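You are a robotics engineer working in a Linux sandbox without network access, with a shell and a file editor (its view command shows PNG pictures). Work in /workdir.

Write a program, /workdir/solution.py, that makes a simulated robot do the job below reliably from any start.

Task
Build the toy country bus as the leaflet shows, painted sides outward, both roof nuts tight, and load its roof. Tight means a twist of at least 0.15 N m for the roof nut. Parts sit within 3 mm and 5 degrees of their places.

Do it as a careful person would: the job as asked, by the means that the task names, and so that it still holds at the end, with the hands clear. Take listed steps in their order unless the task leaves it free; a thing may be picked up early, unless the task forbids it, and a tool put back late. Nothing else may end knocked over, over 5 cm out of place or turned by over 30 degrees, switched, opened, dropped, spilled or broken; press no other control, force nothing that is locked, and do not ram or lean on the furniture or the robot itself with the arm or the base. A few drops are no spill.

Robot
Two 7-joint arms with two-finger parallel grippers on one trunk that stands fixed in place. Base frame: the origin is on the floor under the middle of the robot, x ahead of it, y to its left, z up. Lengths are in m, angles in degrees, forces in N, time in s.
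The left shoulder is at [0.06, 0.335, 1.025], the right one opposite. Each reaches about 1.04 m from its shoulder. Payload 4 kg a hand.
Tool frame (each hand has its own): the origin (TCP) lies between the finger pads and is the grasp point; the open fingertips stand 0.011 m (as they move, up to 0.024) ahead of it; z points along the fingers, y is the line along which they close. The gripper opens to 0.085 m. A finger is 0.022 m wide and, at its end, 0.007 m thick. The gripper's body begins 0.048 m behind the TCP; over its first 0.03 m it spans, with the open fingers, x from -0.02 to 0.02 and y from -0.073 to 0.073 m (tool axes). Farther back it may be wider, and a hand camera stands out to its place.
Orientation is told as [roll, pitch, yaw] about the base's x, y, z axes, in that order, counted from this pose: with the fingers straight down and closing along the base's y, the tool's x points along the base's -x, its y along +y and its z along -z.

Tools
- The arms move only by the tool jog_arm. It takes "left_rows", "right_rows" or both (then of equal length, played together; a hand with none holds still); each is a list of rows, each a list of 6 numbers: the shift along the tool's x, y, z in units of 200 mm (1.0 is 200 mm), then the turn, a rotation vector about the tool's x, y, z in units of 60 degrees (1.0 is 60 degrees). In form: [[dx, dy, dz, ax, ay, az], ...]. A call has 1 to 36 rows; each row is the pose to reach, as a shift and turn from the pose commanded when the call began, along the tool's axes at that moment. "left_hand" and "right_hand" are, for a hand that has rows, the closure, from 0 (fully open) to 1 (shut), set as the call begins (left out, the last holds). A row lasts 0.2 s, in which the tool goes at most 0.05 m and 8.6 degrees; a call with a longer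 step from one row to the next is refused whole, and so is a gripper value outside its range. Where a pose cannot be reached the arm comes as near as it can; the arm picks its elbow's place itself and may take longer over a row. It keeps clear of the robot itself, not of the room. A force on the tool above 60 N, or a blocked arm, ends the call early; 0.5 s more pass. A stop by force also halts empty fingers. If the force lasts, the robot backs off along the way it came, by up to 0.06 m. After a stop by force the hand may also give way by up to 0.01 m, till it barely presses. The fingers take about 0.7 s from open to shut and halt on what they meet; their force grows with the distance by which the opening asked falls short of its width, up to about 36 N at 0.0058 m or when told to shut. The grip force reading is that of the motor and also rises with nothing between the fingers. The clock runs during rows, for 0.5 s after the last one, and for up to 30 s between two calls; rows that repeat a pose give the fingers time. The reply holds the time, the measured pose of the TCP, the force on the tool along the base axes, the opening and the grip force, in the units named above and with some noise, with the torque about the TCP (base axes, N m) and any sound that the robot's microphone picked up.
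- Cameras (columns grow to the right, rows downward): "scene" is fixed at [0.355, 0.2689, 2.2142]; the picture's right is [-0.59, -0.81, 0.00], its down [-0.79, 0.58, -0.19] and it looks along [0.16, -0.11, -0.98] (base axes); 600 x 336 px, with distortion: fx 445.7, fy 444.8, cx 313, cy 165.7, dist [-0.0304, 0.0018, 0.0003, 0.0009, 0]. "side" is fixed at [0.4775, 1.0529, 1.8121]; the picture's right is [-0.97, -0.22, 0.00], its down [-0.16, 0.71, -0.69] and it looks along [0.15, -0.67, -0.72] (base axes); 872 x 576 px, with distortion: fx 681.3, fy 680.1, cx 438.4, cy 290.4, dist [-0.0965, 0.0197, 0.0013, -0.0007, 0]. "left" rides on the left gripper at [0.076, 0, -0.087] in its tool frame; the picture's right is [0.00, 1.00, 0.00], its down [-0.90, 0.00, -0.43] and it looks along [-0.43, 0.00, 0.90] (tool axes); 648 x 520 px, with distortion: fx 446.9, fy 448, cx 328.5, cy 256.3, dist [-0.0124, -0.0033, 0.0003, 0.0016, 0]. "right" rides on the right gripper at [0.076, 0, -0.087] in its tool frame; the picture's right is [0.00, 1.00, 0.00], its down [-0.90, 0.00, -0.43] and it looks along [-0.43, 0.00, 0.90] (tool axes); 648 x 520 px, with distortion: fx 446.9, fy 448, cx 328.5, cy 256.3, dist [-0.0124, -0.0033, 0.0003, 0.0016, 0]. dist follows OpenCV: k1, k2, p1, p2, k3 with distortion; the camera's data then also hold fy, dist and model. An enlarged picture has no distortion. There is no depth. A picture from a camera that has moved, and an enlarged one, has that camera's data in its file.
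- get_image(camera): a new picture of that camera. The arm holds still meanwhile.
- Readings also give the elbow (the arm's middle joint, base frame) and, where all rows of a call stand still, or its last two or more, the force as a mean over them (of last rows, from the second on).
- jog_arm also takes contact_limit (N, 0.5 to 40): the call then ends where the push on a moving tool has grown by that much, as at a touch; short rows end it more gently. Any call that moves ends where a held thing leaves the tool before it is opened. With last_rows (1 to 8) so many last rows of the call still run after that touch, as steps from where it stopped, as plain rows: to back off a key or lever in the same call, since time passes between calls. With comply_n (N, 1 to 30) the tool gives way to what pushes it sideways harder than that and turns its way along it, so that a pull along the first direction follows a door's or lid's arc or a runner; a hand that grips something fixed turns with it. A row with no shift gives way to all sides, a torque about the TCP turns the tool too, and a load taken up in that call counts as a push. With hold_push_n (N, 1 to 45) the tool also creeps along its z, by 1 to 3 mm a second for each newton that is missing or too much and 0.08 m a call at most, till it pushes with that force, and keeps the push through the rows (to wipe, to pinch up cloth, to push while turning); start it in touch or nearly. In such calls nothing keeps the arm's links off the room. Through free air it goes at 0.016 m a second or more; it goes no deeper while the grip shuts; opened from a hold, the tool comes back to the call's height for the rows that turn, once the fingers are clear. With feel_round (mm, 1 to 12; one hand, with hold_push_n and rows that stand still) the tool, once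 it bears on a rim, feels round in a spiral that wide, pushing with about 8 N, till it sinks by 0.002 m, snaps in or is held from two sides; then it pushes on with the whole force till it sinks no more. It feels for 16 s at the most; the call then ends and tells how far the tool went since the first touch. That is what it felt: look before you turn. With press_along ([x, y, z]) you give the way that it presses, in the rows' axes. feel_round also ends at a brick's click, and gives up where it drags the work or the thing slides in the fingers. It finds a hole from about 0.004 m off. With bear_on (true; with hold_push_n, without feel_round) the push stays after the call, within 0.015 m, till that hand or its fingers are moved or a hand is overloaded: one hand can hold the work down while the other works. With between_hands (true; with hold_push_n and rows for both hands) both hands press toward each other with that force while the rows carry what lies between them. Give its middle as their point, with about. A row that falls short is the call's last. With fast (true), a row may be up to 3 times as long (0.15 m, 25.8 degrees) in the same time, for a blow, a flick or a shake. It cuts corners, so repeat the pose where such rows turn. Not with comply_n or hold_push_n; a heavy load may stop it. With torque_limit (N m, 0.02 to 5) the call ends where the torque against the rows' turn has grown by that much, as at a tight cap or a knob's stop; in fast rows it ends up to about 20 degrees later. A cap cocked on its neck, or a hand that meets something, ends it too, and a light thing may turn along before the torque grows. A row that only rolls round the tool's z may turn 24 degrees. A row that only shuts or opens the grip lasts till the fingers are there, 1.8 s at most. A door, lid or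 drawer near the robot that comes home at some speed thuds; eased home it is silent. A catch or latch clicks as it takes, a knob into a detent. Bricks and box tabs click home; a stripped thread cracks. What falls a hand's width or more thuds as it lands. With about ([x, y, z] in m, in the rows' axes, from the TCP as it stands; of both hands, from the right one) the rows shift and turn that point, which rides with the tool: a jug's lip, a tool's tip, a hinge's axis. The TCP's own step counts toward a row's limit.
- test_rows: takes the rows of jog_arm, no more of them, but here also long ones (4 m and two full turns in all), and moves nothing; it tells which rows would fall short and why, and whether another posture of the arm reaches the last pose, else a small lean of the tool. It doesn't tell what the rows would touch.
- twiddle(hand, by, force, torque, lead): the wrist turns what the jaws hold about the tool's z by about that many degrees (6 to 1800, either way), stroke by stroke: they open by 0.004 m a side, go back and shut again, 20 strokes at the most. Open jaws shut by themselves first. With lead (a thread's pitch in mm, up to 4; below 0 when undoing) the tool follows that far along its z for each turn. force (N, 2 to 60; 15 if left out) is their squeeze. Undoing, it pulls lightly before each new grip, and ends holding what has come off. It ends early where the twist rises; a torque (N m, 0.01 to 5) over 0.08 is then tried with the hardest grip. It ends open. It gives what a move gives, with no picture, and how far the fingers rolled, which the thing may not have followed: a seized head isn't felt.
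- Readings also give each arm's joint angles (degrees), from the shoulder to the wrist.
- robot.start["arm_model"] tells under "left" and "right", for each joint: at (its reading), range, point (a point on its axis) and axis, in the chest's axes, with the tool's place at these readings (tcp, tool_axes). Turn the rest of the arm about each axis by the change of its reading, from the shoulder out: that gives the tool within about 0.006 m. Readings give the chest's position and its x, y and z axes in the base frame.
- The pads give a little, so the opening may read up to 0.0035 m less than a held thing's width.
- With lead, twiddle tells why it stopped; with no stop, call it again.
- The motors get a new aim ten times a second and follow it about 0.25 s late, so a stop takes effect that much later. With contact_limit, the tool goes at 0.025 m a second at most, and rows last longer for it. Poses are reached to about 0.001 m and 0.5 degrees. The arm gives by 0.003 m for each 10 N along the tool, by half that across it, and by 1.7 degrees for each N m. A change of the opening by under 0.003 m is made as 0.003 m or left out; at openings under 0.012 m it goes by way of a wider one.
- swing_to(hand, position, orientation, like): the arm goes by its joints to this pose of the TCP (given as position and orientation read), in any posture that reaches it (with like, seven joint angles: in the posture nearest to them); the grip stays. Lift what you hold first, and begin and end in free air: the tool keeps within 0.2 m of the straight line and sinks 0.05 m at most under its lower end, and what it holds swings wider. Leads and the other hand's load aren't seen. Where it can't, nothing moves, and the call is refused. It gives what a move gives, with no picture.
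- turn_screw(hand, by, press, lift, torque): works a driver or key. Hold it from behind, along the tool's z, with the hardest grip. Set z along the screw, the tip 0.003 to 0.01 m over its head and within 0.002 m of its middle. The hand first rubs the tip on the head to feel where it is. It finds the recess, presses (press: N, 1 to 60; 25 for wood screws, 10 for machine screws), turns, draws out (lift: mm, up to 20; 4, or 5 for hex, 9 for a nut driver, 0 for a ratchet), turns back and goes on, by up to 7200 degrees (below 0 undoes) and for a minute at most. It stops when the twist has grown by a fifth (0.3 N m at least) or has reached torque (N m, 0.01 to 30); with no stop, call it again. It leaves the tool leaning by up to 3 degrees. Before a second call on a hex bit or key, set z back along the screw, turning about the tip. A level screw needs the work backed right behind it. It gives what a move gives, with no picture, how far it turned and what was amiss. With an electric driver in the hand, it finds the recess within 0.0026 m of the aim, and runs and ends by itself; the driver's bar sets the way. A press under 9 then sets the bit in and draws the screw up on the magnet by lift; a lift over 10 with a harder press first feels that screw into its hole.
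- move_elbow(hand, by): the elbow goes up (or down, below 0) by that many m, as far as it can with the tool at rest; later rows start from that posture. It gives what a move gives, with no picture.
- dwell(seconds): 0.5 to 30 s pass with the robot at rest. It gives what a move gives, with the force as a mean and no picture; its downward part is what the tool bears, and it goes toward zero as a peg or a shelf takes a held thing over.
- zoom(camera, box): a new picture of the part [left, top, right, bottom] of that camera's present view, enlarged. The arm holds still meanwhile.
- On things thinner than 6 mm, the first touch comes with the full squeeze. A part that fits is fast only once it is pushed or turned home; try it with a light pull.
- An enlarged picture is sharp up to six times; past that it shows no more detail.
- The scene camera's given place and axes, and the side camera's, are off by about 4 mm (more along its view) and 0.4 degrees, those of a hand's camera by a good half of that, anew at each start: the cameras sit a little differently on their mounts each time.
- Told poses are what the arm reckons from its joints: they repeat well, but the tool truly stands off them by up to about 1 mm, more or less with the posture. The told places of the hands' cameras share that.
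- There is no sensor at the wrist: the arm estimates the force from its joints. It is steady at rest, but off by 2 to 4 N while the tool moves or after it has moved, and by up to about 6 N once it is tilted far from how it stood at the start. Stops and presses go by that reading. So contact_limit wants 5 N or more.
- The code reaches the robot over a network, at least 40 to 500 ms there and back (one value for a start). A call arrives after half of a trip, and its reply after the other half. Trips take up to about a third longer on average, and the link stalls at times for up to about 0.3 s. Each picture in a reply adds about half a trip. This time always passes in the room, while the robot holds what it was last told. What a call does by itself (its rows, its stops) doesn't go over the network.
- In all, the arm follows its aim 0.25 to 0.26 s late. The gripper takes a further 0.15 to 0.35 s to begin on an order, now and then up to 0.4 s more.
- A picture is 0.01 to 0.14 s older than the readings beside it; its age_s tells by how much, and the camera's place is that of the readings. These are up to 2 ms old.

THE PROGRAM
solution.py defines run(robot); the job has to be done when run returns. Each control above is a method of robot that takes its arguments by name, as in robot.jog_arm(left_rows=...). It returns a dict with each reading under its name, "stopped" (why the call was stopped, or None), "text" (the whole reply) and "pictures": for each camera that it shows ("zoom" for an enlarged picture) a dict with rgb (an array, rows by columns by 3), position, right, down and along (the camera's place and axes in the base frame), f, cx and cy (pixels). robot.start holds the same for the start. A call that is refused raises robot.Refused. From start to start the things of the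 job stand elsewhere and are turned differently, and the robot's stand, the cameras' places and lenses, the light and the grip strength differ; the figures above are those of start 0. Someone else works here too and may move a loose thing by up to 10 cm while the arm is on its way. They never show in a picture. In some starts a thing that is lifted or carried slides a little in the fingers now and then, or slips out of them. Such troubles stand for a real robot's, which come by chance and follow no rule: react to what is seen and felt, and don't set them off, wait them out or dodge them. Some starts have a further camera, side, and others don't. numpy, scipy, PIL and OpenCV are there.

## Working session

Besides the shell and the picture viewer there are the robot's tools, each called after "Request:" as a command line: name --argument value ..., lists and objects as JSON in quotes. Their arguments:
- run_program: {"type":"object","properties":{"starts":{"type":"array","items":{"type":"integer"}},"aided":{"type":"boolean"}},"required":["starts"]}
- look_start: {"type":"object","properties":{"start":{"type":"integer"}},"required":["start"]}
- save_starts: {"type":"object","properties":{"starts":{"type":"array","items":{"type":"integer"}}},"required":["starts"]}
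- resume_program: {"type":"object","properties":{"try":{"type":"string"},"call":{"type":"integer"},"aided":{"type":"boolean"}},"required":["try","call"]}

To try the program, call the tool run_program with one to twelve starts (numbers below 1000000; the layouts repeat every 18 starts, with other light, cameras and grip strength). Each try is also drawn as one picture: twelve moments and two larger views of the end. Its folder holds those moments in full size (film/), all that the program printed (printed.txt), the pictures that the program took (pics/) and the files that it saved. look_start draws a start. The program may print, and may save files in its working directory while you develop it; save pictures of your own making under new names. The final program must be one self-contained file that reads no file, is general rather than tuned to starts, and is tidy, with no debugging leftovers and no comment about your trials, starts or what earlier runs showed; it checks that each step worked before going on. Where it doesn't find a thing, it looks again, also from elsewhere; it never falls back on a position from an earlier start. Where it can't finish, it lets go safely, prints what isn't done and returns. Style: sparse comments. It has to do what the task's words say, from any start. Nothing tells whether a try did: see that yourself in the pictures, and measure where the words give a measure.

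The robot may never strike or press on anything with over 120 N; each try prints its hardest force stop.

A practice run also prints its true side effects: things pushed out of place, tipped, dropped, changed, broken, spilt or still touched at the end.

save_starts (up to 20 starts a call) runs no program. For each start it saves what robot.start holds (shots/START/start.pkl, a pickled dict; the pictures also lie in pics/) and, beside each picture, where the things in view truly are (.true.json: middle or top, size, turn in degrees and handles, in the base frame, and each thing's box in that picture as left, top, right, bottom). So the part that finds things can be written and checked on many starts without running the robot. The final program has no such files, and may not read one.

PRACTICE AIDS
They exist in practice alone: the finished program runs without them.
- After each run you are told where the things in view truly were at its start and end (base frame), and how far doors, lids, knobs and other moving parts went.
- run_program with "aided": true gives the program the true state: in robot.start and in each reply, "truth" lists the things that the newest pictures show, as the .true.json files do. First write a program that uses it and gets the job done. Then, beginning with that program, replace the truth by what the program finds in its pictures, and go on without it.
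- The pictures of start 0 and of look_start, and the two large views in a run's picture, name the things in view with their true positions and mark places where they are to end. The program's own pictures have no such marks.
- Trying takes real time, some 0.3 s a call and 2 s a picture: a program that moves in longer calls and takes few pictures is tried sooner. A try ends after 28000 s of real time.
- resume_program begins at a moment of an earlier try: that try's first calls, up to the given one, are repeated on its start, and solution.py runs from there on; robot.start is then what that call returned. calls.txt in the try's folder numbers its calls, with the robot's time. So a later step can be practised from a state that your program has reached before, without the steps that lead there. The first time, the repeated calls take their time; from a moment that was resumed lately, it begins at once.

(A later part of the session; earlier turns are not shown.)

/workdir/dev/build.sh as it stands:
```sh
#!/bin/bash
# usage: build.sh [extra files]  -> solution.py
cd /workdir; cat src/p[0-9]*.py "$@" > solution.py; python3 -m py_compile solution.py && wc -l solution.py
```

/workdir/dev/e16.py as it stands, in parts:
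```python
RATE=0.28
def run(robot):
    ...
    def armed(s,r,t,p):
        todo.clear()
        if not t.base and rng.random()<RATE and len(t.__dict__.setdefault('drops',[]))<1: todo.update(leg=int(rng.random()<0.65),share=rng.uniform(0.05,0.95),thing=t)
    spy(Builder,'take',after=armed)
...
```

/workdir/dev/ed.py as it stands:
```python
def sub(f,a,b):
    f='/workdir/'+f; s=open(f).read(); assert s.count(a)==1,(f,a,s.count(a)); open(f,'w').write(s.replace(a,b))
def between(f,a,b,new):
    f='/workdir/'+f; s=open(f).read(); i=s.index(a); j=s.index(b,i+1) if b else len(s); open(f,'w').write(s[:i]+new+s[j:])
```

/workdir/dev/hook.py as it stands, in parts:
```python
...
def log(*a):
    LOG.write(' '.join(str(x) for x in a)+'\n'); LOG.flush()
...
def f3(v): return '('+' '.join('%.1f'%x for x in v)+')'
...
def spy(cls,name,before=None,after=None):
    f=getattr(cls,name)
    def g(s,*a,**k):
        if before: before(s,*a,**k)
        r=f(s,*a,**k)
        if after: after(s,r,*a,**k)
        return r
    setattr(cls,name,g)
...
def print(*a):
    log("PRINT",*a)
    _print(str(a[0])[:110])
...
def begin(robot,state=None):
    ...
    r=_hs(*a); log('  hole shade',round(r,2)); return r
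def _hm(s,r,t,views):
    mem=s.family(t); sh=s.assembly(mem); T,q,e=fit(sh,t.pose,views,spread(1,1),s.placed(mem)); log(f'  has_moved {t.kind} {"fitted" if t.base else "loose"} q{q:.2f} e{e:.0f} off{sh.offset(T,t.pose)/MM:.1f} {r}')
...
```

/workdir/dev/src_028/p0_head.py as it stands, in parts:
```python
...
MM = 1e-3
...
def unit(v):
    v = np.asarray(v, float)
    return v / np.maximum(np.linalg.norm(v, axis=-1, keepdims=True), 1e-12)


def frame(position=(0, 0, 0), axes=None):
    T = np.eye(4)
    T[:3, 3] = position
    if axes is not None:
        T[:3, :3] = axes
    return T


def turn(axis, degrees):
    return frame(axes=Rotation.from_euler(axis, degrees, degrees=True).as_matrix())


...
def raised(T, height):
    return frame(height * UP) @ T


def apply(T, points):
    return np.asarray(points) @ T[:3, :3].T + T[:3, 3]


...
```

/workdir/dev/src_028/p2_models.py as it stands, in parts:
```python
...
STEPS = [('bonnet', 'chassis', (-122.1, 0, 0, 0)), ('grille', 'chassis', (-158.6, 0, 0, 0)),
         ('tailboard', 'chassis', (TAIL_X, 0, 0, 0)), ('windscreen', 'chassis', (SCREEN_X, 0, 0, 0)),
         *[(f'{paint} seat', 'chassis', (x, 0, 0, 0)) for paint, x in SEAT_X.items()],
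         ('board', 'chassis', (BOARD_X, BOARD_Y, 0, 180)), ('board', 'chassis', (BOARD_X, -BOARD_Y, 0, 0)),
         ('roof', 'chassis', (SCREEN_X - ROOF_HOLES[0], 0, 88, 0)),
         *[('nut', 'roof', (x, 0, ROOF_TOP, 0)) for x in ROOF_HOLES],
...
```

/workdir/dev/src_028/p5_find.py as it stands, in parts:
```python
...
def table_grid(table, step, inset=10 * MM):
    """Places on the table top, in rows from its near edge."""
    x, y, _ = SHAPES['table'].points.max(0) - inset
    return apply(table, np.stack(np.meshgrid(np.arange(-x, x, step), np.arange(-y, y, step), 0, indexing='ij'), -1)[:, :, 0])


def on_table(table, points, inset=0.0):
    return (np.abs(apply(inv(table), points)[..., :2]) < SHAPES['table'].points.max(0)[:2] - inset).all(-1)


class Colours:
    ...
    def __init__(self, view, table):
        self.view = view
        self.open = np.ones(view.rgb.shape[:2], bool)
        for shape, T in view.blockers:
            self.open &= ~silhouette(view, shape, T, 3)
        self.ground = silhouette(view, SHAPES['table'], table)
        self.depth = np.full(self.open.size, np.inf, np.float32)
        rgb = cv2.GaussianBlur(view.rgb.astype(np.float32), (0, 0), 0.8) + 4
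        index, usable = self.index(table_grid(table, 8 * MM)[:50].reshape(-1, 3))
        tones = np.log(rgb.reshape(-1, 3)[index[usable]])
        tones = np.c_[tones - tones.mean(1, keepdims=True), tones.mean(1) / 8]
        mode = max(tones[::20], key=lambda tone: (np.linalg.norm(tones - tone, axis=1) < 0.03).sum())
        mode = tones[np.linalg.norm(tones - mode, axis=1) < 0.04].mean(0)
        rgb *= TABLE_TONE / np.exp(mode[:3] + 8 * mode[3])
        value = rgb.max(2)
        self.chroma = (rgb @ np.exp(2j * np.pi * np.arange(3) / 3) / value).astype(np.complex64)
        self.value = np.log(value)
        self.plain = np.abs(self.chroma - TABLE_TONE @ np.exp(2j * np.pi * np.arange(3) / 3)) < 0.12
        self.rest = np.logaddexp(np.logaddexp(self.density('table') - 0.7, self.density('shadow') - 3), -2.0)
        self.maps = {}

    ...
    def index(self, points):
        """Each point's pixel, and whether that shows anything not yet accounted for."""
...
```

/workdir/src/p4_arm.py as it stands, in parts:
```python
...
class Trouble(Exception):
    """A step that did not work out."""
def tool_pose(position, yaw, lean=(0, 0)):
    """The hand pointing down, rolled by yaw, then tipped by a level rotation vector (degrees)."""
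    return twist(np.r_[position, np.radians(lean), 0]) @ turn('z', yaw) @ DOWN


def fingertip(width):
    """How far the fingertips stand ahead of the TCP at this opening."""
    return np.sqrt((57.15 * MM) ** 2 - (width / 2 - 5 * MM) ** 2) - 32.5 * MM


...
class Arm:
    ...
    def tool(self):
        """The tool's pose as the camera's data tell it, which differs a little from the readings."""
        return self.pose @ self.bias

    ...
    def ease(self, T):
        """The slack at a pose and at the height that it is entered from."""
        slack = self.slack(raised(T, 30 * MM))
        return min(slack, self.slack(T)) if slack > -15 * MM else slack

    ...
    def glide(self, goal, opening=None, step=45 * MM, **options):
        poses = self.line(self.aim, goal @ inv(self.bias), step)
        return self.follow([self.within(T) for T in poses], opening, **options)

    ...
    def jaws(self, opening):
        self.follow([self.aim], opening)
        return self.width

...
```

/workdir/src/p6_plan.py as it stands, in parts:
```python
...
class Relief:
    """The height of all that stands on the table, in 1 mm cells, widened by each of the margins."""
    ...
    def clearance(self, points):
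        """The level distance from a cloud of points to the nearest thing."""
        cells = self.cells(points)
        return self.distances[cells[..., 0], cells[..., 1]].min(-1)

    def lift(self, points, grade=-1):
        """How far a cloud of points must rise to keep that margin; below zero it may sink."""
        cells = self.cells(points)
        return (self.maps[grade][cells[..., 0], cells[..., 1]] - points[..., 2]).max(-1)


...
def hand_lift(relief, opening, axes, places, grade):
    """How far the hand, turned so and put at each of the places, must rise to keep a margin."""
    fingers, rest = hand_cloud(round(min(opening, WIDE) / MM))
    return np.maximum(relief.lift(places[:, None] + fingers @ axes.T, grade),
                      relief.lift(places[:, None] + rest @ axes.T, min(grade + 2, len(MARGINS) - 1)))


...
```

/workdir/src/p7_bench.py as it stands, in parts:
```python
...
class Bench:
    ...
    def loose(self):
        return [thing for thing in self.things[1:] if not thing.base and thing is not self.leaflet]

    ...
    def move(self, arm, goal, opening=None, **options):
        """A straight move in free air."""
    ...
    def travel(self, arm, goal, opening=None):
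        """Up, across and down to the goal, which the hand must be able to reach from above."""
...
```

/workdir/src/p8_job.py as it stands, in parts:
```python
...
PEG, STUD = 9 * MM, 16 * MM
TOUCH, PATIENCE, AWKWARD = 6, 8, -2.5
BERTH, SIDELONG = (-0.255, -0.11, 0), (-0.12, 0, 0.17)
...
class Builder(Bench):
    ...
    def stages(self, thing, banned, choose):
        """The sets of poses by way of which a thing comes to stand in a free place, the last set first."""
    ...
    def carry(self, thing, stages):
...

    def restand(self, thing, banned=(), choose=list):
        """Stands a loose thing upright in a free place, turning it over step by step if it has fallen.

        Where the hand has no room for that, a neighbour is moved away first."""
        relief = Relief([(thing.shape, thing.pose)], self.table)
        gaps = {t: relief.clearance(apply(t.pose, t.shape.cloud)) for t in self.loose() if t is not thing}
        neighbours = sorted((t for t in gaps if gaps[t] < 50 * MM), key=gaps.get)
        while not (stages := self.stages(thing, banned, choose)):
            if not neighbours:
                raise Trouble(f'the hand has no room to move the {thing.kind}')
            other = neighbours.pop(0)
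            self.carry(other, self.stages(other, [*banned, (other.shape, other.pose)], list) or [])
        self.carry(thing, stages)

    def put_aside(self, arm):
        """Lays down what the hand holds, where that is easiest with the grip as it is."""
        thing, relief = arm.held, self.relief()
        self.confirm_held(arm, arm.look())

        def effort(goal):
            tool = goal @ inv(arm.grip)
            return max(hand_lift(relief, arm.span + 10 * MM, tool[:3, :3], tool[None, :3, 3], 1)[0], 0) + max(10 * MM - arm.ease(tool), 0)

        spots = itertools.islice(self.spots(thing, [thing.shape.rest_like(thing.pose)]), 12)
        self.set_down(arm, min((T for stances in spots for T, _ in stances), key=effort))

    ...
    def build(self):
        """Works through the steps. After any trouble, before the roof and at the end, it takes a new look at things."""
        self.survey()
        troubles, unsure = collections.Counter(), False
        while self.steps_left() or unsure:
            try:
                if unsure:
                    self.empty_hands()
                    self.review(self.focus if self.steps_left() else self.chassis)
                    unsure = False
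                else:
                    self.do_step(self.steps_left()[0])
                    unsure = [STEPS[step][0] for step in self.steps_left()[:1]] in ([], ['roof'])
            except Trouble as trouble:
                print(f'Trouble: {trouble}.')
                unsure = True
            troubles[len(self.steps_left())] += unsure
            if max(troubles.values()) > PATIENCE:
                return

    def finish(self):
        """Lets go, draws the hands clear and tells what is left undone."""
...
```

```bash
cd /workdir/dev; export OMP_NUM_THREADS=1 OPENBLAS_NUM_THREADS=1
python3 - <<'EOF'
from ed import *
f='src/p5_find.py'
sub(f,"""        index, usable = self.index(table_grid(table, 8 * MM)[:50].reshape(-1, 3))
""","""        index, usable = self.index(table_grid(table, 8 * MM))
        usable[50:] &= usable[:50].sum() < 100
""")
f='src/p8_job.py'
sub(f,"TOUCH, PATIENCE, AWKWARD = 6, 8, -2.5","TOUCH, PATIENCE, AWKWARD = 6, 12, -2.5")
between(f,"    def restand(self, thing","    def put_aside(",'''    def shove(self, thing, distance=55 * MM):
        """Pushes a part toward the open with the shut fingers."""
        points, others, everything = apply(thing.pose, thing.shape.cloud), self.relief([thing]), self.relief()
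        middle = np.r_[thing.middle[:2], max(points[:, 2].min(), self.level) + fingertip(0) + 4 * MM]
        pushes = []
        for arm, angle, roll in itertools.product(self.arms, range(0, 360, 15), range(0, 360, 90)):
            way, side, _ = turn('z', angle)[:3, :3].T
            rear = ((points - middle) @ way)[np.abs((points - middle) @ side) < 12 * MM].min() - 9 * MM
            places = middle + np.outer(rear + np.linspace(-10 * MM, distance, 8), way)
            start, end = (tool_pose(place, angle + roll) for place in places[[0, -1]])
            if (min(arm.ease(start), arm.ease(end)) > 0 and on_table(self.table, points + distance * way, 20 * MM).all()
                    and hand_lift(everything, 0, start[:3, :3], places[:1], 1)[0] < 0
                    and hand_lift(others, 0, start[:3, :3], places, 1).max() < 0):
                jam = sum(max(others.lift(points + share * distance * way, 0), 0) for share in (0.5, 1))
                pushes.append((others.clearance(points + distance * way) - jam, arm, start, end))
        if pushes:
            _, arm, start, end = max(pushes, key=lambda push: push[0])
            self.focus = thing
            arm.jaws(0)
            self.travel(arm, raised(start, np.ptp(points[:, 2]) + 10 * MM))
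            if not arm.glide(start, step=10 * MM, contact_limit=TOUCH):
                arm.glide(end, step=10 * MM, contact_limit=TOUCH)
                arm.glide(frame(unit((start - end)[:3, 3]) * 10 * MM) @ arm.tool, contact_limit=TOUCH)
            self.move(arm, raised(arm.tool, 120 * MM))

    def restand(self, thing, banned=(), choose=list):
        """Stands a loose thing upright in a free place, turning it over step by step if it has fallen.

        Where the hand has no room for that, a neighbour is moved away first, or else the thing is pushed free."""
        relief = Relief([(thing.shape, thing.pose)], self.table)
        gaps = {t: relief.clearance(apply(t.pose, t.shape.cloud)) for t in self.loose() if t is not thing}
        neighbours = sorted((t for t in gaps if gaps[t] < 50 * MM), key=gaps.get)
        while not (stages := self.stages(thing, banned, choose)):
            if not neighbours:
                self.shove(thing)
                raise Trouble(f'the hand had no room to grasp the {thing.kind}')
            other = neighbours.pop(0)
            if stages := self.stages(other, [*banned, (other.shape, other.pose)], list):
                self.carry(other, stages)
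        self.carry(thing, stages)

''')
sub(f,"""    except Trouble as trouble:
        print(f'Stopping: {trouble}.')""","""    except Exception as reason:
        print(f'Stopping: {reason}.')""")
sub('dev/hook.py',"def _hm(","spy(Builder,'shove',lambda s,t:log(f' #{s.robot.n} SHOVE {t.kind}',f3(t.middle/MM)),lambda s,r,t:log(f' #{s.robot.n} shoved',[f3(a.tool[:3,3]/MM) for a in s.arms]))\ndef _hm(")
EOF
cat > e15.py <<'EOF'
def run(robot):
    b=begin(robot,'/workdir/runs/035_start402/state_288.pkl')
    do=b.do_step
    def stop(k):
        if STEPS[k][0]=='green seat': raise SystemExit
        do(k)
    b.do_step=stop
    try: b.build()
    except (Trouble,SystemExit) as e: print('END '+repr(e))
    except Exception: log(traceback.format_exc()); print('CRASH')
    b.finish()
EOF
./build.sh dev/hook.py dev/e15.py
```

```text
2087 solution.py
```

Request:
resume_program --try "035_start402" --call 288

```text
start 402: the program ran to its end; ended at 1118 s after 158 calls; force stops 0; side effects: none; picture: runs/036_start402/film.png
truly, at the start (base frame, m): bus chassis middle [0.74, 0.067, 0.769], turned -86.0 degrees; radiator grille middle [0.604, 0.551, 0.761], turned -75.0 degrees; bus bonnet middle [0.585, 0.221, 0.76], turned -92.0 degrees; windscreen frame middle [0.618, 0.41, 0.792], turned -103.0 degrees; bus tailboard middle [0.622, 0.357, 0.792], turned -95.0 degrees; green bus seat middle [0.603, -0.082, 0.765], turned -96.0 degrees; orange bus seat middle [0.592, -0.223, 0.765], turned -62.0 degrees; purple bus seat middle [0.627, -0.159, 0.765], turned -100.0 degrees; teal bus seat middle [0.582, -0.299, 0.765], turned -86.0 degrees; bus side board middle [0.559, 0.076, 0.751], turned -81.0 degrees; bus side board middle [0.632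, 0.061, 0.751], turned -90.0 degrees; bus roof middle [0.773, 0.447, 0.751], turned -95.0 degrees; roof crest middle [0.639, 0.295, 0.751], turned -116.0 degrees; bus ladder middle [0.712, -0.406, 0.792], turned -95.0 degrees; toy coffee sack middle [0.707, -0.146, 0.755], turned -90.0 degrees; toy orange load middle [0.705, -0.244, 0.754], turned -86.0 degrees
truly, at the end (base frame, m): bus chassis middle [0.73, 0.083, 0.769], turned -87.0 degrees; radiator grille middle [0.721, 0.248, 0.811], turned -87.0 degrees; bus bonnet middle [0.723, 0.206, 0.81], turned -88.0 degrees; windscreen frame middle [0.725, 0.166, 0.842], turned -87.0 degrees; bus tailboard middle [0.736, -0.038, 0.842], turned -87.0 degrees; green bus seat middle [0.603, -0.082, 0.765], turned -96.0 degrees; orange bus seat middle [0.592, -0.223, 0.765], turned -62.0 degrees; purple bus seat middle [0.627, -0.159, 0.765], turned -100.0 degrees; teal bus seat middle [0.582, -0.299, 0.765], turned -86.0 degrees; bus side board middle [0.559, 0.076, 0.751], turned -81.0 degrees; bus side board middle [0.632, 0.061, 0.751], turned -90.0 degrees; bus roof middle [0.773, 0.447, 0.751], turned -95.0 degrees; roof crest middle [0.636, 0.257, 0.751], turned -101.0 degrees; bus ladder middle [0.712, -0.406, 0.792], turned -95.0 degrees; toy coffee sack middle [0.707, -0.146, 0.755], turned -90.0 degrees; toy orange load middle [0.705, -0.244, 0.754], turned -86.0 degrees
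Trouble: the hand had no room to grasp the tailboard.
END SystemExit()
Not done. Still to be fitted: green seat, orange seat, purple seat, teal seat, board, board, roof, nut, nut, l
```

```bash
cd /workdir/dev; grep -v "has_moved\|misfit\| fit \| J \|search " ../runs/036_start402/log.txt | cut -c1-220 | head -70
```

```text
== #288 t0 cpu1 tailboard
 #288 SHOVE tailboard (620.1 336.6 759.2)
 #296 shoved ['(620.3 342.7 889.3)', '(420.8 -549.2 1030.8)']
PRINT Trouble: the hand had no room to grasp the tailboard.
== #296 t783 cpu20 review tailboard
 #305 REFIND tailboard
  free m1.53 (618.0 267.5 758.8) (-0.99 -0.07 0.10) -126
  free m2.26 (612.8 271.1 768.4) (-0.91 -0.00 0.42) -101
  refound (612.8 271.1 768.4) (-0.91 -0.00 0.42) -101
 #314 REFIND crest
  free m1.04 (671.4 244.8 757.8) (-0.64 0.14 -0.75) 32
  free m1.02 (660.4 252.6 750.9) (0.00 0.00 1.00) 81
  free m1.03 (668.5 242.7 754.3) (-0.86 -0.10 -0.50) 81
  free m1.09 (669.5 243.8 753.5) (-0.51 0.04 -0.86) 63
== #351 t959 cpu105 tailboard
 #351 t959 take tailboard m-3.8 left w6 o18 at (-11.9 0.0 118.1) yaw 259>273 lean (49.2 -9.2) ease 62 134 from (621.5 317.5) to (602.0 380.1) up (-0.91 -0.00 0.42)>(0.00 0.00 1.00) lean2 (-15.2 -0.8)
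   #359 gripped 5.8 (-0.1 0.0 -0.1)(0.0 -0.1 0.0)
   #365 jog_arm | stopped in row 4 (left hand): TOUCH [[-0.3, 0.9, 1.4]]
  mark not blue 1.03
 #373 t1002 take tailboard m3.5 left w16 o28 at (0.0 -5.0 97.5) yaw 183>183 lean (1.0 -19.9) ease 117 23 from (601.4 380.4) to (735.5 -37.7)
   #381 gripped 15.8 (0.2 0.0 0.2)(0.0 -0.1 0.0)
== #397 t1032 cpu114 windscreen
 #397 t1032 take windscreen m-2.2 left w10 o18 at (21.5 45.0 67.0) yaw 286>273 lean (-24.0 -7.1) ease 87 84 from (582.4 517.5) to (589.5 514.0) up (1.00 -0.00 0.00)>(0.00 0.00 1.00) lean2 (64.9 3.7)
   #405 gripped 10.1 (-0.4 0.0 -0.1)(0.0 0.0 0.0)
   #411 jog_arm | stopped in row 4 (left hand): TOUCH [[-0.7, 2.0, 2.7]]
  mark black 1.04
 #420 t1081 take windscreen m3.1 left w12 o24 at (0.0 -2.5 98.5) yaw 183>183 lean (0.5 -10.0) ease 191 65 from (589.7 513.5) to (724.4 167.8)
   #428 gripped 11.9 (0.6 0.0 -0.2)(0.0 0.0 0.0)
PRINT END SystemExit()
PRINT Not done. Still to be fitted: green seat, orange seat, purple seat, teal seat, board, board, roof, nut, nut, ladder, crest, wheel, churn, suitcase, oranges, sack.
```

```bash
cd /workdir/dev; python3 - <<'EOF'
from ed import *
sub('dev/e16.py',"rng.random()<0.65","rng.random()<0.45")
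sub('dev/e16.py',"    try: b.build()","""    global print
    pr=print; lost=[0]
    def print(*a):
        pr(*a); lost[0]=(lost[0]+1)*('was not found' in a[0])
        if lost[0]>=3: lost[0]=0; raise SystemExit
    try: b.build()""")
sub('dev/e16.py',"if not t.base and rng.random()<RATE and","if not t.base and rng.random()<(0.12 if t.kind in ('tailboard','windscreen') else RATE) and")
EOF
./build.sh dev/hook.py dev/e16.py
```

```text
2108 solution.py
```

Request:
run_program --starts '[414,416,418,421]' --aided true

```text
start 414: the program ran to its end; ended at 1854 s after 798 calls; force stops 0; side effects: none; picture: runs/037_start414/film.png
truly, at the start (base frame, m): bus chassis middle [0.777, 0.073, 0.769], turned -92.0 degrees; radiator grille middle [0.589, 0.514, 0.761], turned -86.0 degrees; bus bonnet middle [0.646, 0.225, 0.76], turned -118.0 degrees; windscreen frame middle [0.598, 0.46, 0.792], turned -77.0 degrees; bus tailboard middle [0.593, 0.385, 0.792], turned -94.0 degrees; green bus seat middle [0.627, -0.077, 0.765], turned -86.0 degrees; orange bus seat middle [0.586, -0.228, 0.765], turned -84.0 degrees; purple bus seat middle [0.614, -0.152, 0.765], turned -116.0 degrees; teal bus seat middle [0.581, -0.297, 0.765], turned -73.0 degrees; bus side board middle [0.578, 0.141, 0.751], turned -91.0 degrees; bus side board middle [0.614, 0.07, 0.751], turned -89.0 degrees; bus roof middle [0.772, 0.416, 0.751], turned -99.0 degrees; roof crest middle [0.586, 0.32, 0.751], turned -56.0 degrees; bus ladder middle [0.569, -0.371, 0.792], turned -86.0 degrees; toy coffee sack middle [0.696, -0.143, 0.755], turned -81.0 degrees; toy orange load middle [0.671, -0.236, 0.754], turned -100.0 degrees
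truly, at the end (base frame, m): bus chassis middle [0.62, -0.026, 0.769], turned -89.0 degrees; radiator grille middle [0.617, 0.138, 0.811], turned -89.0 degrees; bus bonnet middle [0.618, 0.096, 0.81], turned -90.0 degrees; windscreen frame middle [0.618, 0.057, 0.842], turned -90.0 degrees; bus tailboard middle [0.623, -0.148, 0.842], turned -89.0 degrees; green bus seat middle [0.619, 0.02, 0.815], turned -88.0 degrees; orange bus seat middle [0.62, -0.022, 0.815], turned -89.0 degrees; purple bus seat middle [0.621, -0.064, 0.815], turned -89.0 degrees; teal bus seat middle [0.622, -0.106, 0.815], turned -89.0 degrees; bus side board middle [0.575, -0.046, 0.801], turned -89.0 degrees; bus side board middle [0.665, -0.044, 0.801], turned 91.0 degrees; bus roof middle [0.62, -0.037, 0.889], turned -88.0 degrees; roof crest middle [0.617, 0.085, 0.898], turned -89.0 degrees; bus ladder middle [0.649, -0.181, 0.842], turned -88.0 degrees; toy coffee sack middle [0.597, 0.008, 0.902], turned -88.0 degrees; toy orange load middle [0.641, 0.009, 0.901], turned -88.0 degrees
Trouble: the bonnet is not where it was.
Trouble: injected drop of the board.
Trouble: injected drop of the green seat.
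Trouble: injected drop of the sack.
Trouble: injected drop of the nut.
The bus is built and loaded.

start 416: the program ran to its end; ended at 3168 s after 1172 calls; force stops 0; side effects: none; picture: runs/037_start416/film.png
truly, at the start (base frame, m): bus chassis middle [0.748, 0.086, 0.769], turned -90.0 degrees; radiator grille middle [0.594, 0.54, 0.761], turned -77.0 degrees; bus bonnet middle [0.582, 0.221, 0.76], turned -58.0 degrees; windscreen frame middle [0.6, 0.453, 0.792], turned -70.0 degrees; bus tailboard middle [0.59, 0.347, 0.792], turned -83.0 degrees; green bus seat middle [0.619, -0.077, 0.765], turned -114.0 degrees; orange bus seat middle [0.592, -0.211, 0.765], turned -79.0 degrees; purple bus seat middle [0.622, -0.149, 0.765], turned -81.0 degrees; teal bus seat middle [0.596, -0.276, 0.765], turned -79.0 degrees; bus side board middle [0.576, 0.065, 0.751], turned -89.0 degrees; bus side board middle [0.612, 0.068, 0.751], turned -93.0 degrees; bus roof middle [0.798, 0.439, 0.751], turned -61.0 degrees; roof crest middle [0.596, 0.285, 0.751], turned -84.0 degrees; bus ladder middle [0.717, -0.297, 0.792], turned -121.0 degrees; toy coffee sack middle [0.709, -0.149, 0.755], turned -81.0 degrees; toy orange load middle [0.71, -0.227, 0.754], turned -90.0 degrees
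truly, at the end (base frame, m): bus chassis middle [0.62, -0.027, 0.769], turned -90.0 degrees; radiator grille middle [0.618, 0.137, 0.811], turned -90.0 degrees; bus bonnet middle [0.596, 0.096, 0.816], turned -90.0 degrees; windscreen frame middle [0.619, 0.056, 0.842], turned -90.0 degrees; bus tailboard middle [0.621, -0.149, 0.842], turned -90.0 degrees; green bus seat middle [0.62, 0.019, 0.815], turned -90.0 degrees; orange bus seat middle [0.62, -0.023, 0.815], turned -90.0 degrees; purple bus seat middle [0.62, -0.065, 0.815], turned -90.0 degrees; teal bus seat middle [0.621, -0.107, 0.815], turned -90.0 degrees; bus side board middle [0.664, -0.045, 0.801], turned 90.0 degrees; bus side board middle [0.575, -0.046, 0.801], turned -89.0 degrees; bus roof middle [0.62, -0.038, 0.889], turned -89.0 degrees; roof crest middle [0.618, 0.084, 0.898], turned -89.0 degrees; bus ladder middle [0.647, -0.182, 0.842], turned -90.0 degrees; toy coffee sack middle [0.614, -0.283, 0.755], turned -72.0 degrees; toy orange load middle [0.687, -0.354, 0.754], turned -89.0 degrees
Trouble: the left arm was stopped: stopped in row 3 (left hand): the held thing left the tool; the commanded p
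Trouble: injected drop of the board.
Trouble: injected drop of the board.
Trouble: the left arm was stopped: stopped in row 4 (left hand): the held thing left the tool; the commanded p
Trouble: injected drop of the nut.
Trouble: injected drop of the wheel.
Trouble: injected drop of the oranges.
Trouble: the hand had no room to grasp the bonnet.
Trouble: the hand had no room to grasp the bonnet.
Trouble: the hand had no room to grasp the bonnet.
Trouble: the hand had no room to grasp the bonnet.
Trouble: the hand had no room to grasp the bonnet.
Trouble: the hand had no room to grasp the bonnet.
Trouble: the hand had no room to grasp the bonnet.
Trouble: the hand had no room to grasp the bonnet.
Trouble: the hand had no room to grasp the bonnet.
Trouble: the hand had no room to grasp the bonnet.
Trouble: the hand had no room to grasp the bonnet.
Trouble: the hand had no room to grasp the bonnet.
Trouble: the hand had no room to grasp the bonnet.
Not done. Still to be fitted: bonnet, oranges, sack.

start 418: the program ran to its end; ended at 1739 s after 736 calls; force stops 0; side effects: bus ladder on the floor; picture: runs/037_start418/film.png
truly, at the start (base frame, m): bus chassis middle [0.731, 0.081, 0.769], turned -88.0 degrees; radiator grille middle [0.643, 0.557, 0.761], turned -103.0 degrees; bus bonnet middle [0.595, 0.199, 0.76], turned -92.0 degrees; windscreen frame middle [0.594, 0.445, 0.792], turned -107.0 degrees; bus tailboard middle [0.602, 0.391, 0.792], turned -85.0 degrees; green bus seat middle [0.581, -0.082, 0.765], turned -67.0 degrees; orange bus seat middle [0.614, -0.218, 0.765], turned -110.0 degrees; purple bus seat middle [0.582, -0.137, 0.765], turned -89.0 degrees; teal bus seat middle [0.576, -0.296, 0.765], turned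 -97.0 degrees; bus side board middle [0.575, 0.06, 0.751], turned -90.0 degrees; bus side board middle [0.613, 0.06, 0.751], turned -84.0 degrees; bus roof middle [0.809, 0.429, 0.751], turned -103.0 degrees; roof crest middle [0.599, 0.261, 0.751], turned -93.0 degrees; bus ladder middle [0.587, -0.358, 0.792], turned -124.0 degrees; toy coffee sack middle [0.68, -0.135, 0.755], turned -99.0 degrees; toy orange load middle [0.715, -0.209, 0.754], turned -95.0 degrees
truly, at the end (base frame, m): bus chassis middle [0.618, -0.029, 0.769], turned -90.0 degrees; radiator grille middle [0.619, 0.135, 0.811], turned -90.0 degrees; bus bonnet middle [0.618, 0.094, 0.81], turned -91.0 degrees; windscreen frame middle [0.618, 0.054, 0.842], turned -91.0 degrees; bus tailboard middle [0.618, -0.151, 0.842], turned -91.0 degrees; green bus seat middle [0.619, 0.018, 0.815], turned -90.0 degrees; orange bus seat middle [0.618, -0.025, 0.815], turned -90.0 degrees; purple bus seat middle [0.618, -0.067, 0.815], turned -90.0 degrees; teal bus seat middle [0.618, -0.109, 0.815], turned -90.0 degrees; bus side board middle [0.663, -0.047, 0.801], turned 90.0 degrees; bus side board middle [0.573, -0.047, 0.801], turned -90.0 degrees; bus roof middle [0.618, -0.04, 0.889], turned -90.0 degrees; roof crest middle [0.599, 0.261, 0.751], turned -93.0 degrees; bus ladder middle [0.437, -0.254, 0.013], turned -52.0 degrees; toy coffee sack middle [0.625, -0.268, 0.755], turned -98.0 degrees; toy orange load middle [0.715, -0.209, 0.754], turned -95.0 degrees
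Trouble: injected drop of the tailboard.
Trouble: injected drop of the roof.
Trouble: the right arm was stopped: stopped in row 4 (right hand): the held thing left the tool; the commanded
Trouble: injected drop of the ladder.
Trouble: the ladder was not found.
Trouble: the ladder was not found.
Trouble: the left arm refused: row 10 steps farther than a row can; nothing moved.
Trouble: the left arm refused: row 10 steps farther than a row can; nothing moved.
Trouble: the left arm refused: row 10 steps farther than a row can; nothing moved.
Trouble: the left arm refused: row 10 steps farther than a row can; nothing moved.
Trouble: the left arm refused: row 10 steps farther than a row can; nothing moved.
Trouble: the left arm refused: row 10 steps farther than a row can; nothing moved.
Trouble: the left arm refused: row 10 steps farther than a row can; nothing moved.
Trouble: the left arm refused: row 10 steps farther than a row can; nothing moved.
Trouble: the left arm refused: row 10 steps farther than a row can; nothing moved.
Trouble: the left arm refused: row 10 steps farther than a row can; nothing moved.
Not done. Still to be fitted: ladder, crest, wheel, churn, suitcase, oranges, sack.

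start 421: the program ran to its end; ended at 2397 s after 999 calls; force stops 0; side effects: none; picture: runs/037_start421/film.png
truly, at the start (base frame, m): bus chassis middle [0.767, 0.062, 0.769], turned -94.0 degrees; radiator grille middle [0.596, 0.548, 0.761], turned -104.0 degrees; bus bonnet middle [0.613, 0.217, 0.76], turned -79.0 degrees; windscreen frame middle [0.601, 0.428, 0.792], turned -80.0 degrees; bus tailboard middle [0.623, 0.345, 0.792], turned -80.0 degrees; green bus seat middle [0.624, -0.087, 0.765], turned -106.0 degrees; orange bus seat middle [0.577, -0.24, 0.765], turned -84.0 degrees; purple bus seat middle [0.587, -0.178, 0.765], turned -65.0 degrees; teal bus seat middle [0.592, -0.288, 0.765], turned -86.0 degrees; bus side board middle [0.582, 0.045, 0.751], turned -87.0 degrees; bus side board middle [0.632, 0.054, 0.751], turned -99.0 degrees; bus roof middle [0.768, 0.412, 0.751], turned -100.0 degrees; roof crest middle [0.604, 0.294, 0.751], turned -71.0 degrees; bus ladder middle [0.6, -0.356, 0.792], turned -104.0 degrees; toy coffee sack middle [0.681, -0.158, 0.755], turned -88.0 degrees; toy orange load middle [0.692, -0.235, 0.754], turned -98.0 degrees
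truly, at the end (base frame, m): bus chassis middle [0.618, -0.025, 0.769], turned -90.0 degrees; radiator grille middle [0.619, 0.139, 0.811], turned -90.0 degrees; bus bonnet middle [0.619, 0.097, 0.81], turned -90.0 degrees; windscreen frame middle [0.618, 0.058, 0.842], turned -91.0 degrees; bus tailboard middle [0.617, -0.147, 0.842], turned -91.0 degrees; green bus seat middle [0.618, 0.021, 0.815], turned -90.0 degrees; orange bus seat middle [0.618, -0.021, 0.815], turned -90.0 degrees; purple bus seat middle [0.617, -0.063, 0.815], turned -90.0 degrees; teal bus seat middle [0.617, -0.105, 0.815], turned -90.0 degrees; bus side board middle [0.573, -0.043, 0.801], turned -91.0 degrees; bus side board middle [0.663, -0.044, 0.801], turned 89.0 degrees; bus roof middle [0.618, -0.036, 0.889], turned -90.0 degrees; roof crest middle [0.617, 0.085, 0.898], turned -89.0 degrees; bus ladder middle [0.643, -0.18, 0.842], turned -90.0 degrees; toy coffee sack middle [0.613, -0.265, 0.755], turned -74.0 degrees; toy orange load middle [0.692, -0.235, 0.754], turned -98.0 degrees
Trouble: injected drop of the board.
Trouble: injected drop of the wheel.
Trouble: no grasp takes the board to its place.
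Trouble: the left arm was stopped: stopped in row 4 (left hand): the held thing left the tool; the commanded p
Trouble: injected drop of the crest.
Trouble: the churn does not sit in its place.
Trouble: the churn was not found.
Trouble: the churn was not found.
Trouble: the churn was not found.
END SystemExit()
Not done. Still to be fitted: churn, suitcase, oranges, sack.
```

```bash
cd /workdir/dev; L=../runs/037_start421/log.txt; n=$(grep -n "PRINT Trouble: the churn does" $L | cut -d: -f1); sed -n "$((n-26)),$((n+24))p" $L | grep -v "has_moved\| J " | cut -c1-200; echo ....; n=$(grep -n "PRINT Trouble: no grasp" $L | cut -d: -f1); sed -n "$((n-45)),$((n+40))p" $L | grep  "DROP\|PRINT\|REFIND\|refound\|take \|^==" | cut -c1-200
```

```text
   #825 fit roof q0.88 (-0.2 0.1 -0.2)(0.0 0.0 0.0) e170
     misfit line_up (12.6 0.8)
   #828 fit wheel held q0.93 (0.3 -0.4 -0.1)(0.1 0.1 -0.0) e65
   #828 fit roof q0.85 (0.2 -0.0 0.2)(0.0 0.0 0.0) e150
     misfit lower_home (1.7 0.1)
   #831 fit roof q0.91 (-0.2 -0.1 0.1)(-0.0 0.0 -0.0) e199
   #831 fit wheel q0.95 (-0.2 0.1 0.3)(0.0 -0.0 -0.0) e66
     misfit see_home (0.3 0.2)
   #833 fit roof q0.94 (-0.1 -0.6 -0.3)(0.0 0.0 -0.0) e504
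   #833 fit wheel q0.99 (0.1 0.2 0.2)(-0.0 -0.1 0.0) e70
     misfit see_home (0.2 0.2)
== #833 t1960 cpu453 churn
 #833 t1960 take churn m3.3 right w27 o39 at (-2.5 0.0 29.5) yaw 183>150 lean (0.9 -19.9) ease 44 132 from (825.6 -153.3) to (595.6 -49.6)
   #837 fit churn q0.80 (-0.1 0.4 0.0)(-0.0 -0.0 0.0) e37
   #842 gripped 27.3 (0.7 0.0 -0.3)(0.0 -0.1 0.0)
   #846 fit churn held q0.87 (1.0 -0.7 0.7)(-0.0 -0.1 -0.0) e61
   #846 fit roof q0.89 (-1.6 0.3 -0.2)(0.0 0.0 0.0) e342
     misfit line_up (20.3 3.3)
   #849 fit churn held q0.86 (1.0 -0.7 0.7)(-0.1 -0.1 -0.0) e61
   #849 fit roof q0.87 (-0.3 -0.3 -0.2)(0.0 0.0 0.0) e323
     misfit line_up (11.6 0.1)
   #851 fit churn held q0.83 (1.0 -0.7 0.7)(-0.1 -0.1 -0.0) e61
   #851 fit roof q0.87 (0.2 -0.1 0.2)(-0.0 0.0 0.0) e294
     misfit lower_home (0.9 0.3)
   #854 fit roof q0.90 (-0.1 0.2 -0.3)(0.0 0.0 -0.0) e385
   #854 fit churn q0.75 (-0.4 -0.2 0.1)(-0.0 -0.2 0.0) e44
PRINT Trouble: the churn does not sit in its place.
== #854 t1989 cpu455 review churn
   #866 fit chassis q0.81 (0.3 -0.1 0.9)(-0.0 -0.0 -0.1) e4601
 #866 REFIND churn
  search churn 0.90(532.9 -20.9)1 0.89(533.1 -21.2)-3 0.89(532.8 -5.2)6
  free m1.26 (593.5 -50.1 910.0) (0.01 -0.00 1.00) -27
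  free m1.03 (594.1 -50.0 908.3) (0.01 -0.01 1.00) -14
  search churn 
  free m1.53 (1002.3 -470.5 753.4) (1.00 -0.00 0.00) 16
  free m0.00 (1002.3 -470.5 753.4) (1.00 -0.00 0.00) 16
PRINT Trouble: the churn was not found.
== #902 t2125 cpu496 review churn
   #913 fit chassis q0.78 (0.3 0.3 0.9)(-0.0 -0.0 -0.0) e4585
 #913 REFIND churn
  search churn 0.93(532.7 -27.3)1 0.92(533.7 -14.6)5 0.91(533.7 -14.7)-5
  free m1.27 (594.0 -50.1 910.5) (0.01 0.01 1.00) -28
  free m1.05 (594.2 -49.8 908.4) (-0.02 0.00 1.00) 146
  search churn 
  free m1.31 (508.7 -390.2 753.4) (1.00 0.00 0.00) -89
....
== #337 t588 cpu174 board
 #337 t588 take wheel m-4.0 left w44 o50 at (-5.0 0.0 26.5) yaw 149>286 lean (-12.7 -21.5) ease 4 88 from (751.4 -156.1) to (652.4 464.9)
 #355 t634 take orange seat m3.8 left w8 o20 at (9.0 -2.5 56.5) yaw 196>180 lean (2.6 -9.5) ease 43 90 from (716.6 76.9) to (613.9 -25.3)
 #367 t654 take board m-2.2 left w12 o24 at (-0.3 0.0 -16.7) yaw 253>120 lean (-12.5 10.5) ease 127 165 from (589.5 258.1) to (764.3 113.6) up (0.17 -0.11 -0.98)>(1.00 0.00 0.00) lean2 (-56.5 -32.5)
 #384 t709 take board m0.3 left w22 o34 at (88.0 2.5 11.0) yaw 210>120 lean (12.6 -21.8) ease 33 44 from (763.7 112.7) to (779.3 109.6) up (1.00 -0.00 0.00)>(1.00 0.00 0.00) lean2 (-21.7 -12.5)
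 #399 t731 take board m-1.2 left w12 o24 at (83.0 0.0 31.0) yaw 210>300 lean (29.8 -52.1) ease 132 38 from (779.4 109.3) to (769.8 104.1) up (1.00 -0.00 -0.00)>(0.00 0.00 1.00) lean2 (-26.0 -15.0)
PRINT Trouble: no grasp takes the board to its place.
== #423 t770 cpu215 review board
 #432 REFIND board
  refound (775.9 92.4 751.0) (0.00 0.00 1.00) -60
== #442 t838 cpu266 board
 #442 t838 take board m2.8 left w12 o24 at (-2.5 0.0 29.5) yaw 120>90 lean (-13.0 -7.5) ease 29 42 from (775.9 92.4) to (734.1 140.3)
 #457 t881 take board m1.9 left w12 o24 at (-5.0 0.0 35.5) yaw 270>90 lean (5.0 -0.0) ease 15 13 from (734.0 139.4) to (662.6 -42.6)
```

```bash
cd /workdir/dev; L=../runs/037_start416/log.txt; grep "DROP\|PRINT\|REFIND\|refound\|has_moved bonnet\|take bonnet\|SHOVE" $L | head -48 | cut -c1-170; echo ....; L=../runs/037_start418/log.txt; n=$(grep -n "PRINT Trouble: the left arm refused" $L | head -1 | cut -d: -f1); sed -n "$((n-8)),$((n+4))p" $L | cut -c1-200; grep DROP $L
```

```text
 #28 t87 take bonnet m3.9 left w55 o67 at (0.0 0.0 29.5) yaw 212>180 lean (2.7 -4.2) ease 187 45 from (580.8 220.2) to (747.6 209.0)
 #55 t124 take bonnet m3.4 left w55 o67 at (0.0 0.0 29.5) yaw 179>185 lean (-0.0 -5.1) ease 45 72 from (748.2 208.9) to (719.4 208.3)
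PRINT Trouble: the left arm was stopped: stopped in row 3 (left hand): the held thing left the tool; the commanded pose is now the measured one.
 #109 REFIND tailboard
  refound (656.2 346.4 792.0) (-0.00 -0.00 1.00) -91
  has_moved bonnet fitted q0.96 e569 off1.2 False
DROP board leg0 at (611.8 66.6 811.6) bus (735.0 87.9 790.3)
PRINT Trouble: injected drop of the board.
 #205 REFIND board
  refound (650.7 62.6 751.0) (0.00 -0.00 1.00) -88
  has_moved bonnet fitted q0.94 e409 off0.9 False
 #233 t476 take bonnet m3.4 left w56 o68 at (0.0 0.0 31.5) yaw 277>286 lean (-5.0 -0.4) ease 51 59 from (721.1 209.3) to (670.3 205.6)
DROP board leg1 at (585.6 379.6 920.0) bus (619.5 -26.7 791.0)
PRINT Trouble: injected drop of the board.
 #384 REFIND board
  refound (544.5 374.2 751.0) (-0.00 -0.00 -1.00) 52
  has_moved bonnet fitted q0.94 e419 off1.6 False
  has_moved bonnet fitted q0.91 e398 off1.2 False
PRINT Trouble: the left arm was stopped: stopped in row 4 (left hand): the held thing left the tool; the commanded pose is now the measured one.
 #528 REFIND roof
  refound (773.9 424.3 751.3) (-0.00 -0.00 1.00) -60
  has_moved bonnet fitted q0.97 e75 off1.1 False
DROP nut leg0 at (834.7 -285.2 784.8) bus (619.5 -26.3 790.2)
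PRINT Trouble: injected drop of the nut.
 #612 REFIND nut
  refound (880.5 -298.9 746.0) (0.00 0.00 1.00) 165
  has_moved bonnet fitted q0.00 e0 off0.0 False
DROP wheel leg1 at (687.2 -162.0 922.9) bus (619.1 -26.7 791.3)
PRINT Trouble: injected drop of the wheel.
 #741 REFIND wheel
  refound (673.3 -148.6 894.7) (-0.00 0.00 1.00) 60
  has_moved bonnet fitted q0.88 e21 off1.1 False
DROP oranges leg1 at (687.5 -149.1 948.2) bus (619.7 -26.0 789.9)
PRINT Trouble: injected drop of the oranges.
 #841 REFIND oranges
  refound (673.5 -100.5 915.7) (0.00 0.00 1.00) -92
  has_moved bonnet fitted q0.65 e120 off2.1 True
 #850 REFIND bonnet
  refound (596.0 96.3 816.3) (0.01 0.20 0.98) -90
 #911 SHOVE bonnet (596.0 96.3 816.3)
PRINT Trouble: the hand had no room to grasp the bonnet.
 #920 REFIND oranges
  refound (687.0 -353.7 754.1) (-0.00 -0.00 1.00) -89
  has_moved bonnet loose q0.00 e0 off0.0 False
 #928 SHOVE bonnet (596.0 96.3 816.3)
PRINT Trouble: the hand had no room to grasp the bonnet.
 #937 REFIND bonnet
  refound (595.4 95.7 817.3) (0.01 0.20 0.98) -90
....
     #717 J left [28, 83, 87, 65, -94, 32, -76] elbow [0.43, 0.14, 1.07] [0.92, 0.46, 0.91] [60, -1, -61]
     #719 J left [29, 84, 84, 67, -102, 26, -71] elbow [0.43, 0.14, 1.06] [0.92, 0.46, 0.89] [62, -2, -61]
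     #721 J left [-3, 75, 71, 24, -89, 70, 83] elbow [0.47, 0.36, 1.13] [0.92, 0.45, 0.9] [-23, 26, 120]
     #722 J left [11, 84, 84, 68, -144, 71, 175] elbow [0.47, 0.26, 1.06] [0.92, 0.45, 0.9] [-62, -1, 74]
  free m0.96 (1242.3 474.2 764.3) (-0.93 -0.35 0.14) -113
PRINT Trouble: the ladder was not found.
== #723 t1721 cpu374 review ladder
     #724 J left [11, 80, 85, 67, -140, 72, 173] elbow [0.47, 0.26, 1.09] [0.91, 0.45, 0.93] [-62, -1, 74]
PRINT Trouble: the left arm refused: row 10 steps farther than a row can; nothing moved.
== #725 t1733 cpu374 review ladder
PRINT Trouble: the left arm refused: row 10 steps farther than a row can; nothing moved.
== #726 t1733 cpu374 review ladder
PRINT Trouble: the left arm refused: row 10 steps farther than a row can; nothing moved.
DROP tailboard leg0 at (601.6 392.0 826.5) bus (730.3 82.5 788.6)
DROP roof leg0 at (807.9 428.1 875.2) bus (617.4 -27.5 789.1)
DROP ladder leg0 at (586.5 -357.9 911.5) bus (617.3 -29.1 790.0)
```

```bash
cd /workdir; wc -l src/*.py; ls runs | tail -20; cat dev/build.sh; cat dev/ed.py
```

```text
    74 src/p0_head.py
   194 src/p1_shapes.py
    83 src/p2_models.py
   124 src/p3_fit.py
   203 src/p4_arm.py
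   327 src/p5_find.py
   189 src/p6_plan.py
   295 src/p7_bench.py
   475 src/p8_job.py
  1964 total
029_start328
030_start328
031_start328
032_start328
033_start328
034_start330
034_start331
034_start332
034_start333
034_start334
034_start335
035_start402
035_start405
035_start408
035_start411
036_start402
037_start414
037_start416
037_start418
037_start421
#!/bin/bash
# usage: build.sh [extra files]  -> solution.py
cd /workdir; cat src/p[0-9]*.py "$@" > solution.py; python3 -m py_compile solution.py && wc -l solution.py
def sub(f,a,b):
    f='/workdir/'+f; s=open(f).read(); assert s.count(a)==1,(f,a,s.count(a)); open(f,'w').write(s.replace(a,b))
def between(f,a,b,new):
    f='/workdir/'+f; s=open(f).read(); i=s.index(a); j=s.index(b,i+1) if b else len(s); open(f,'w').write(s[:i]+new+s[j:])
```

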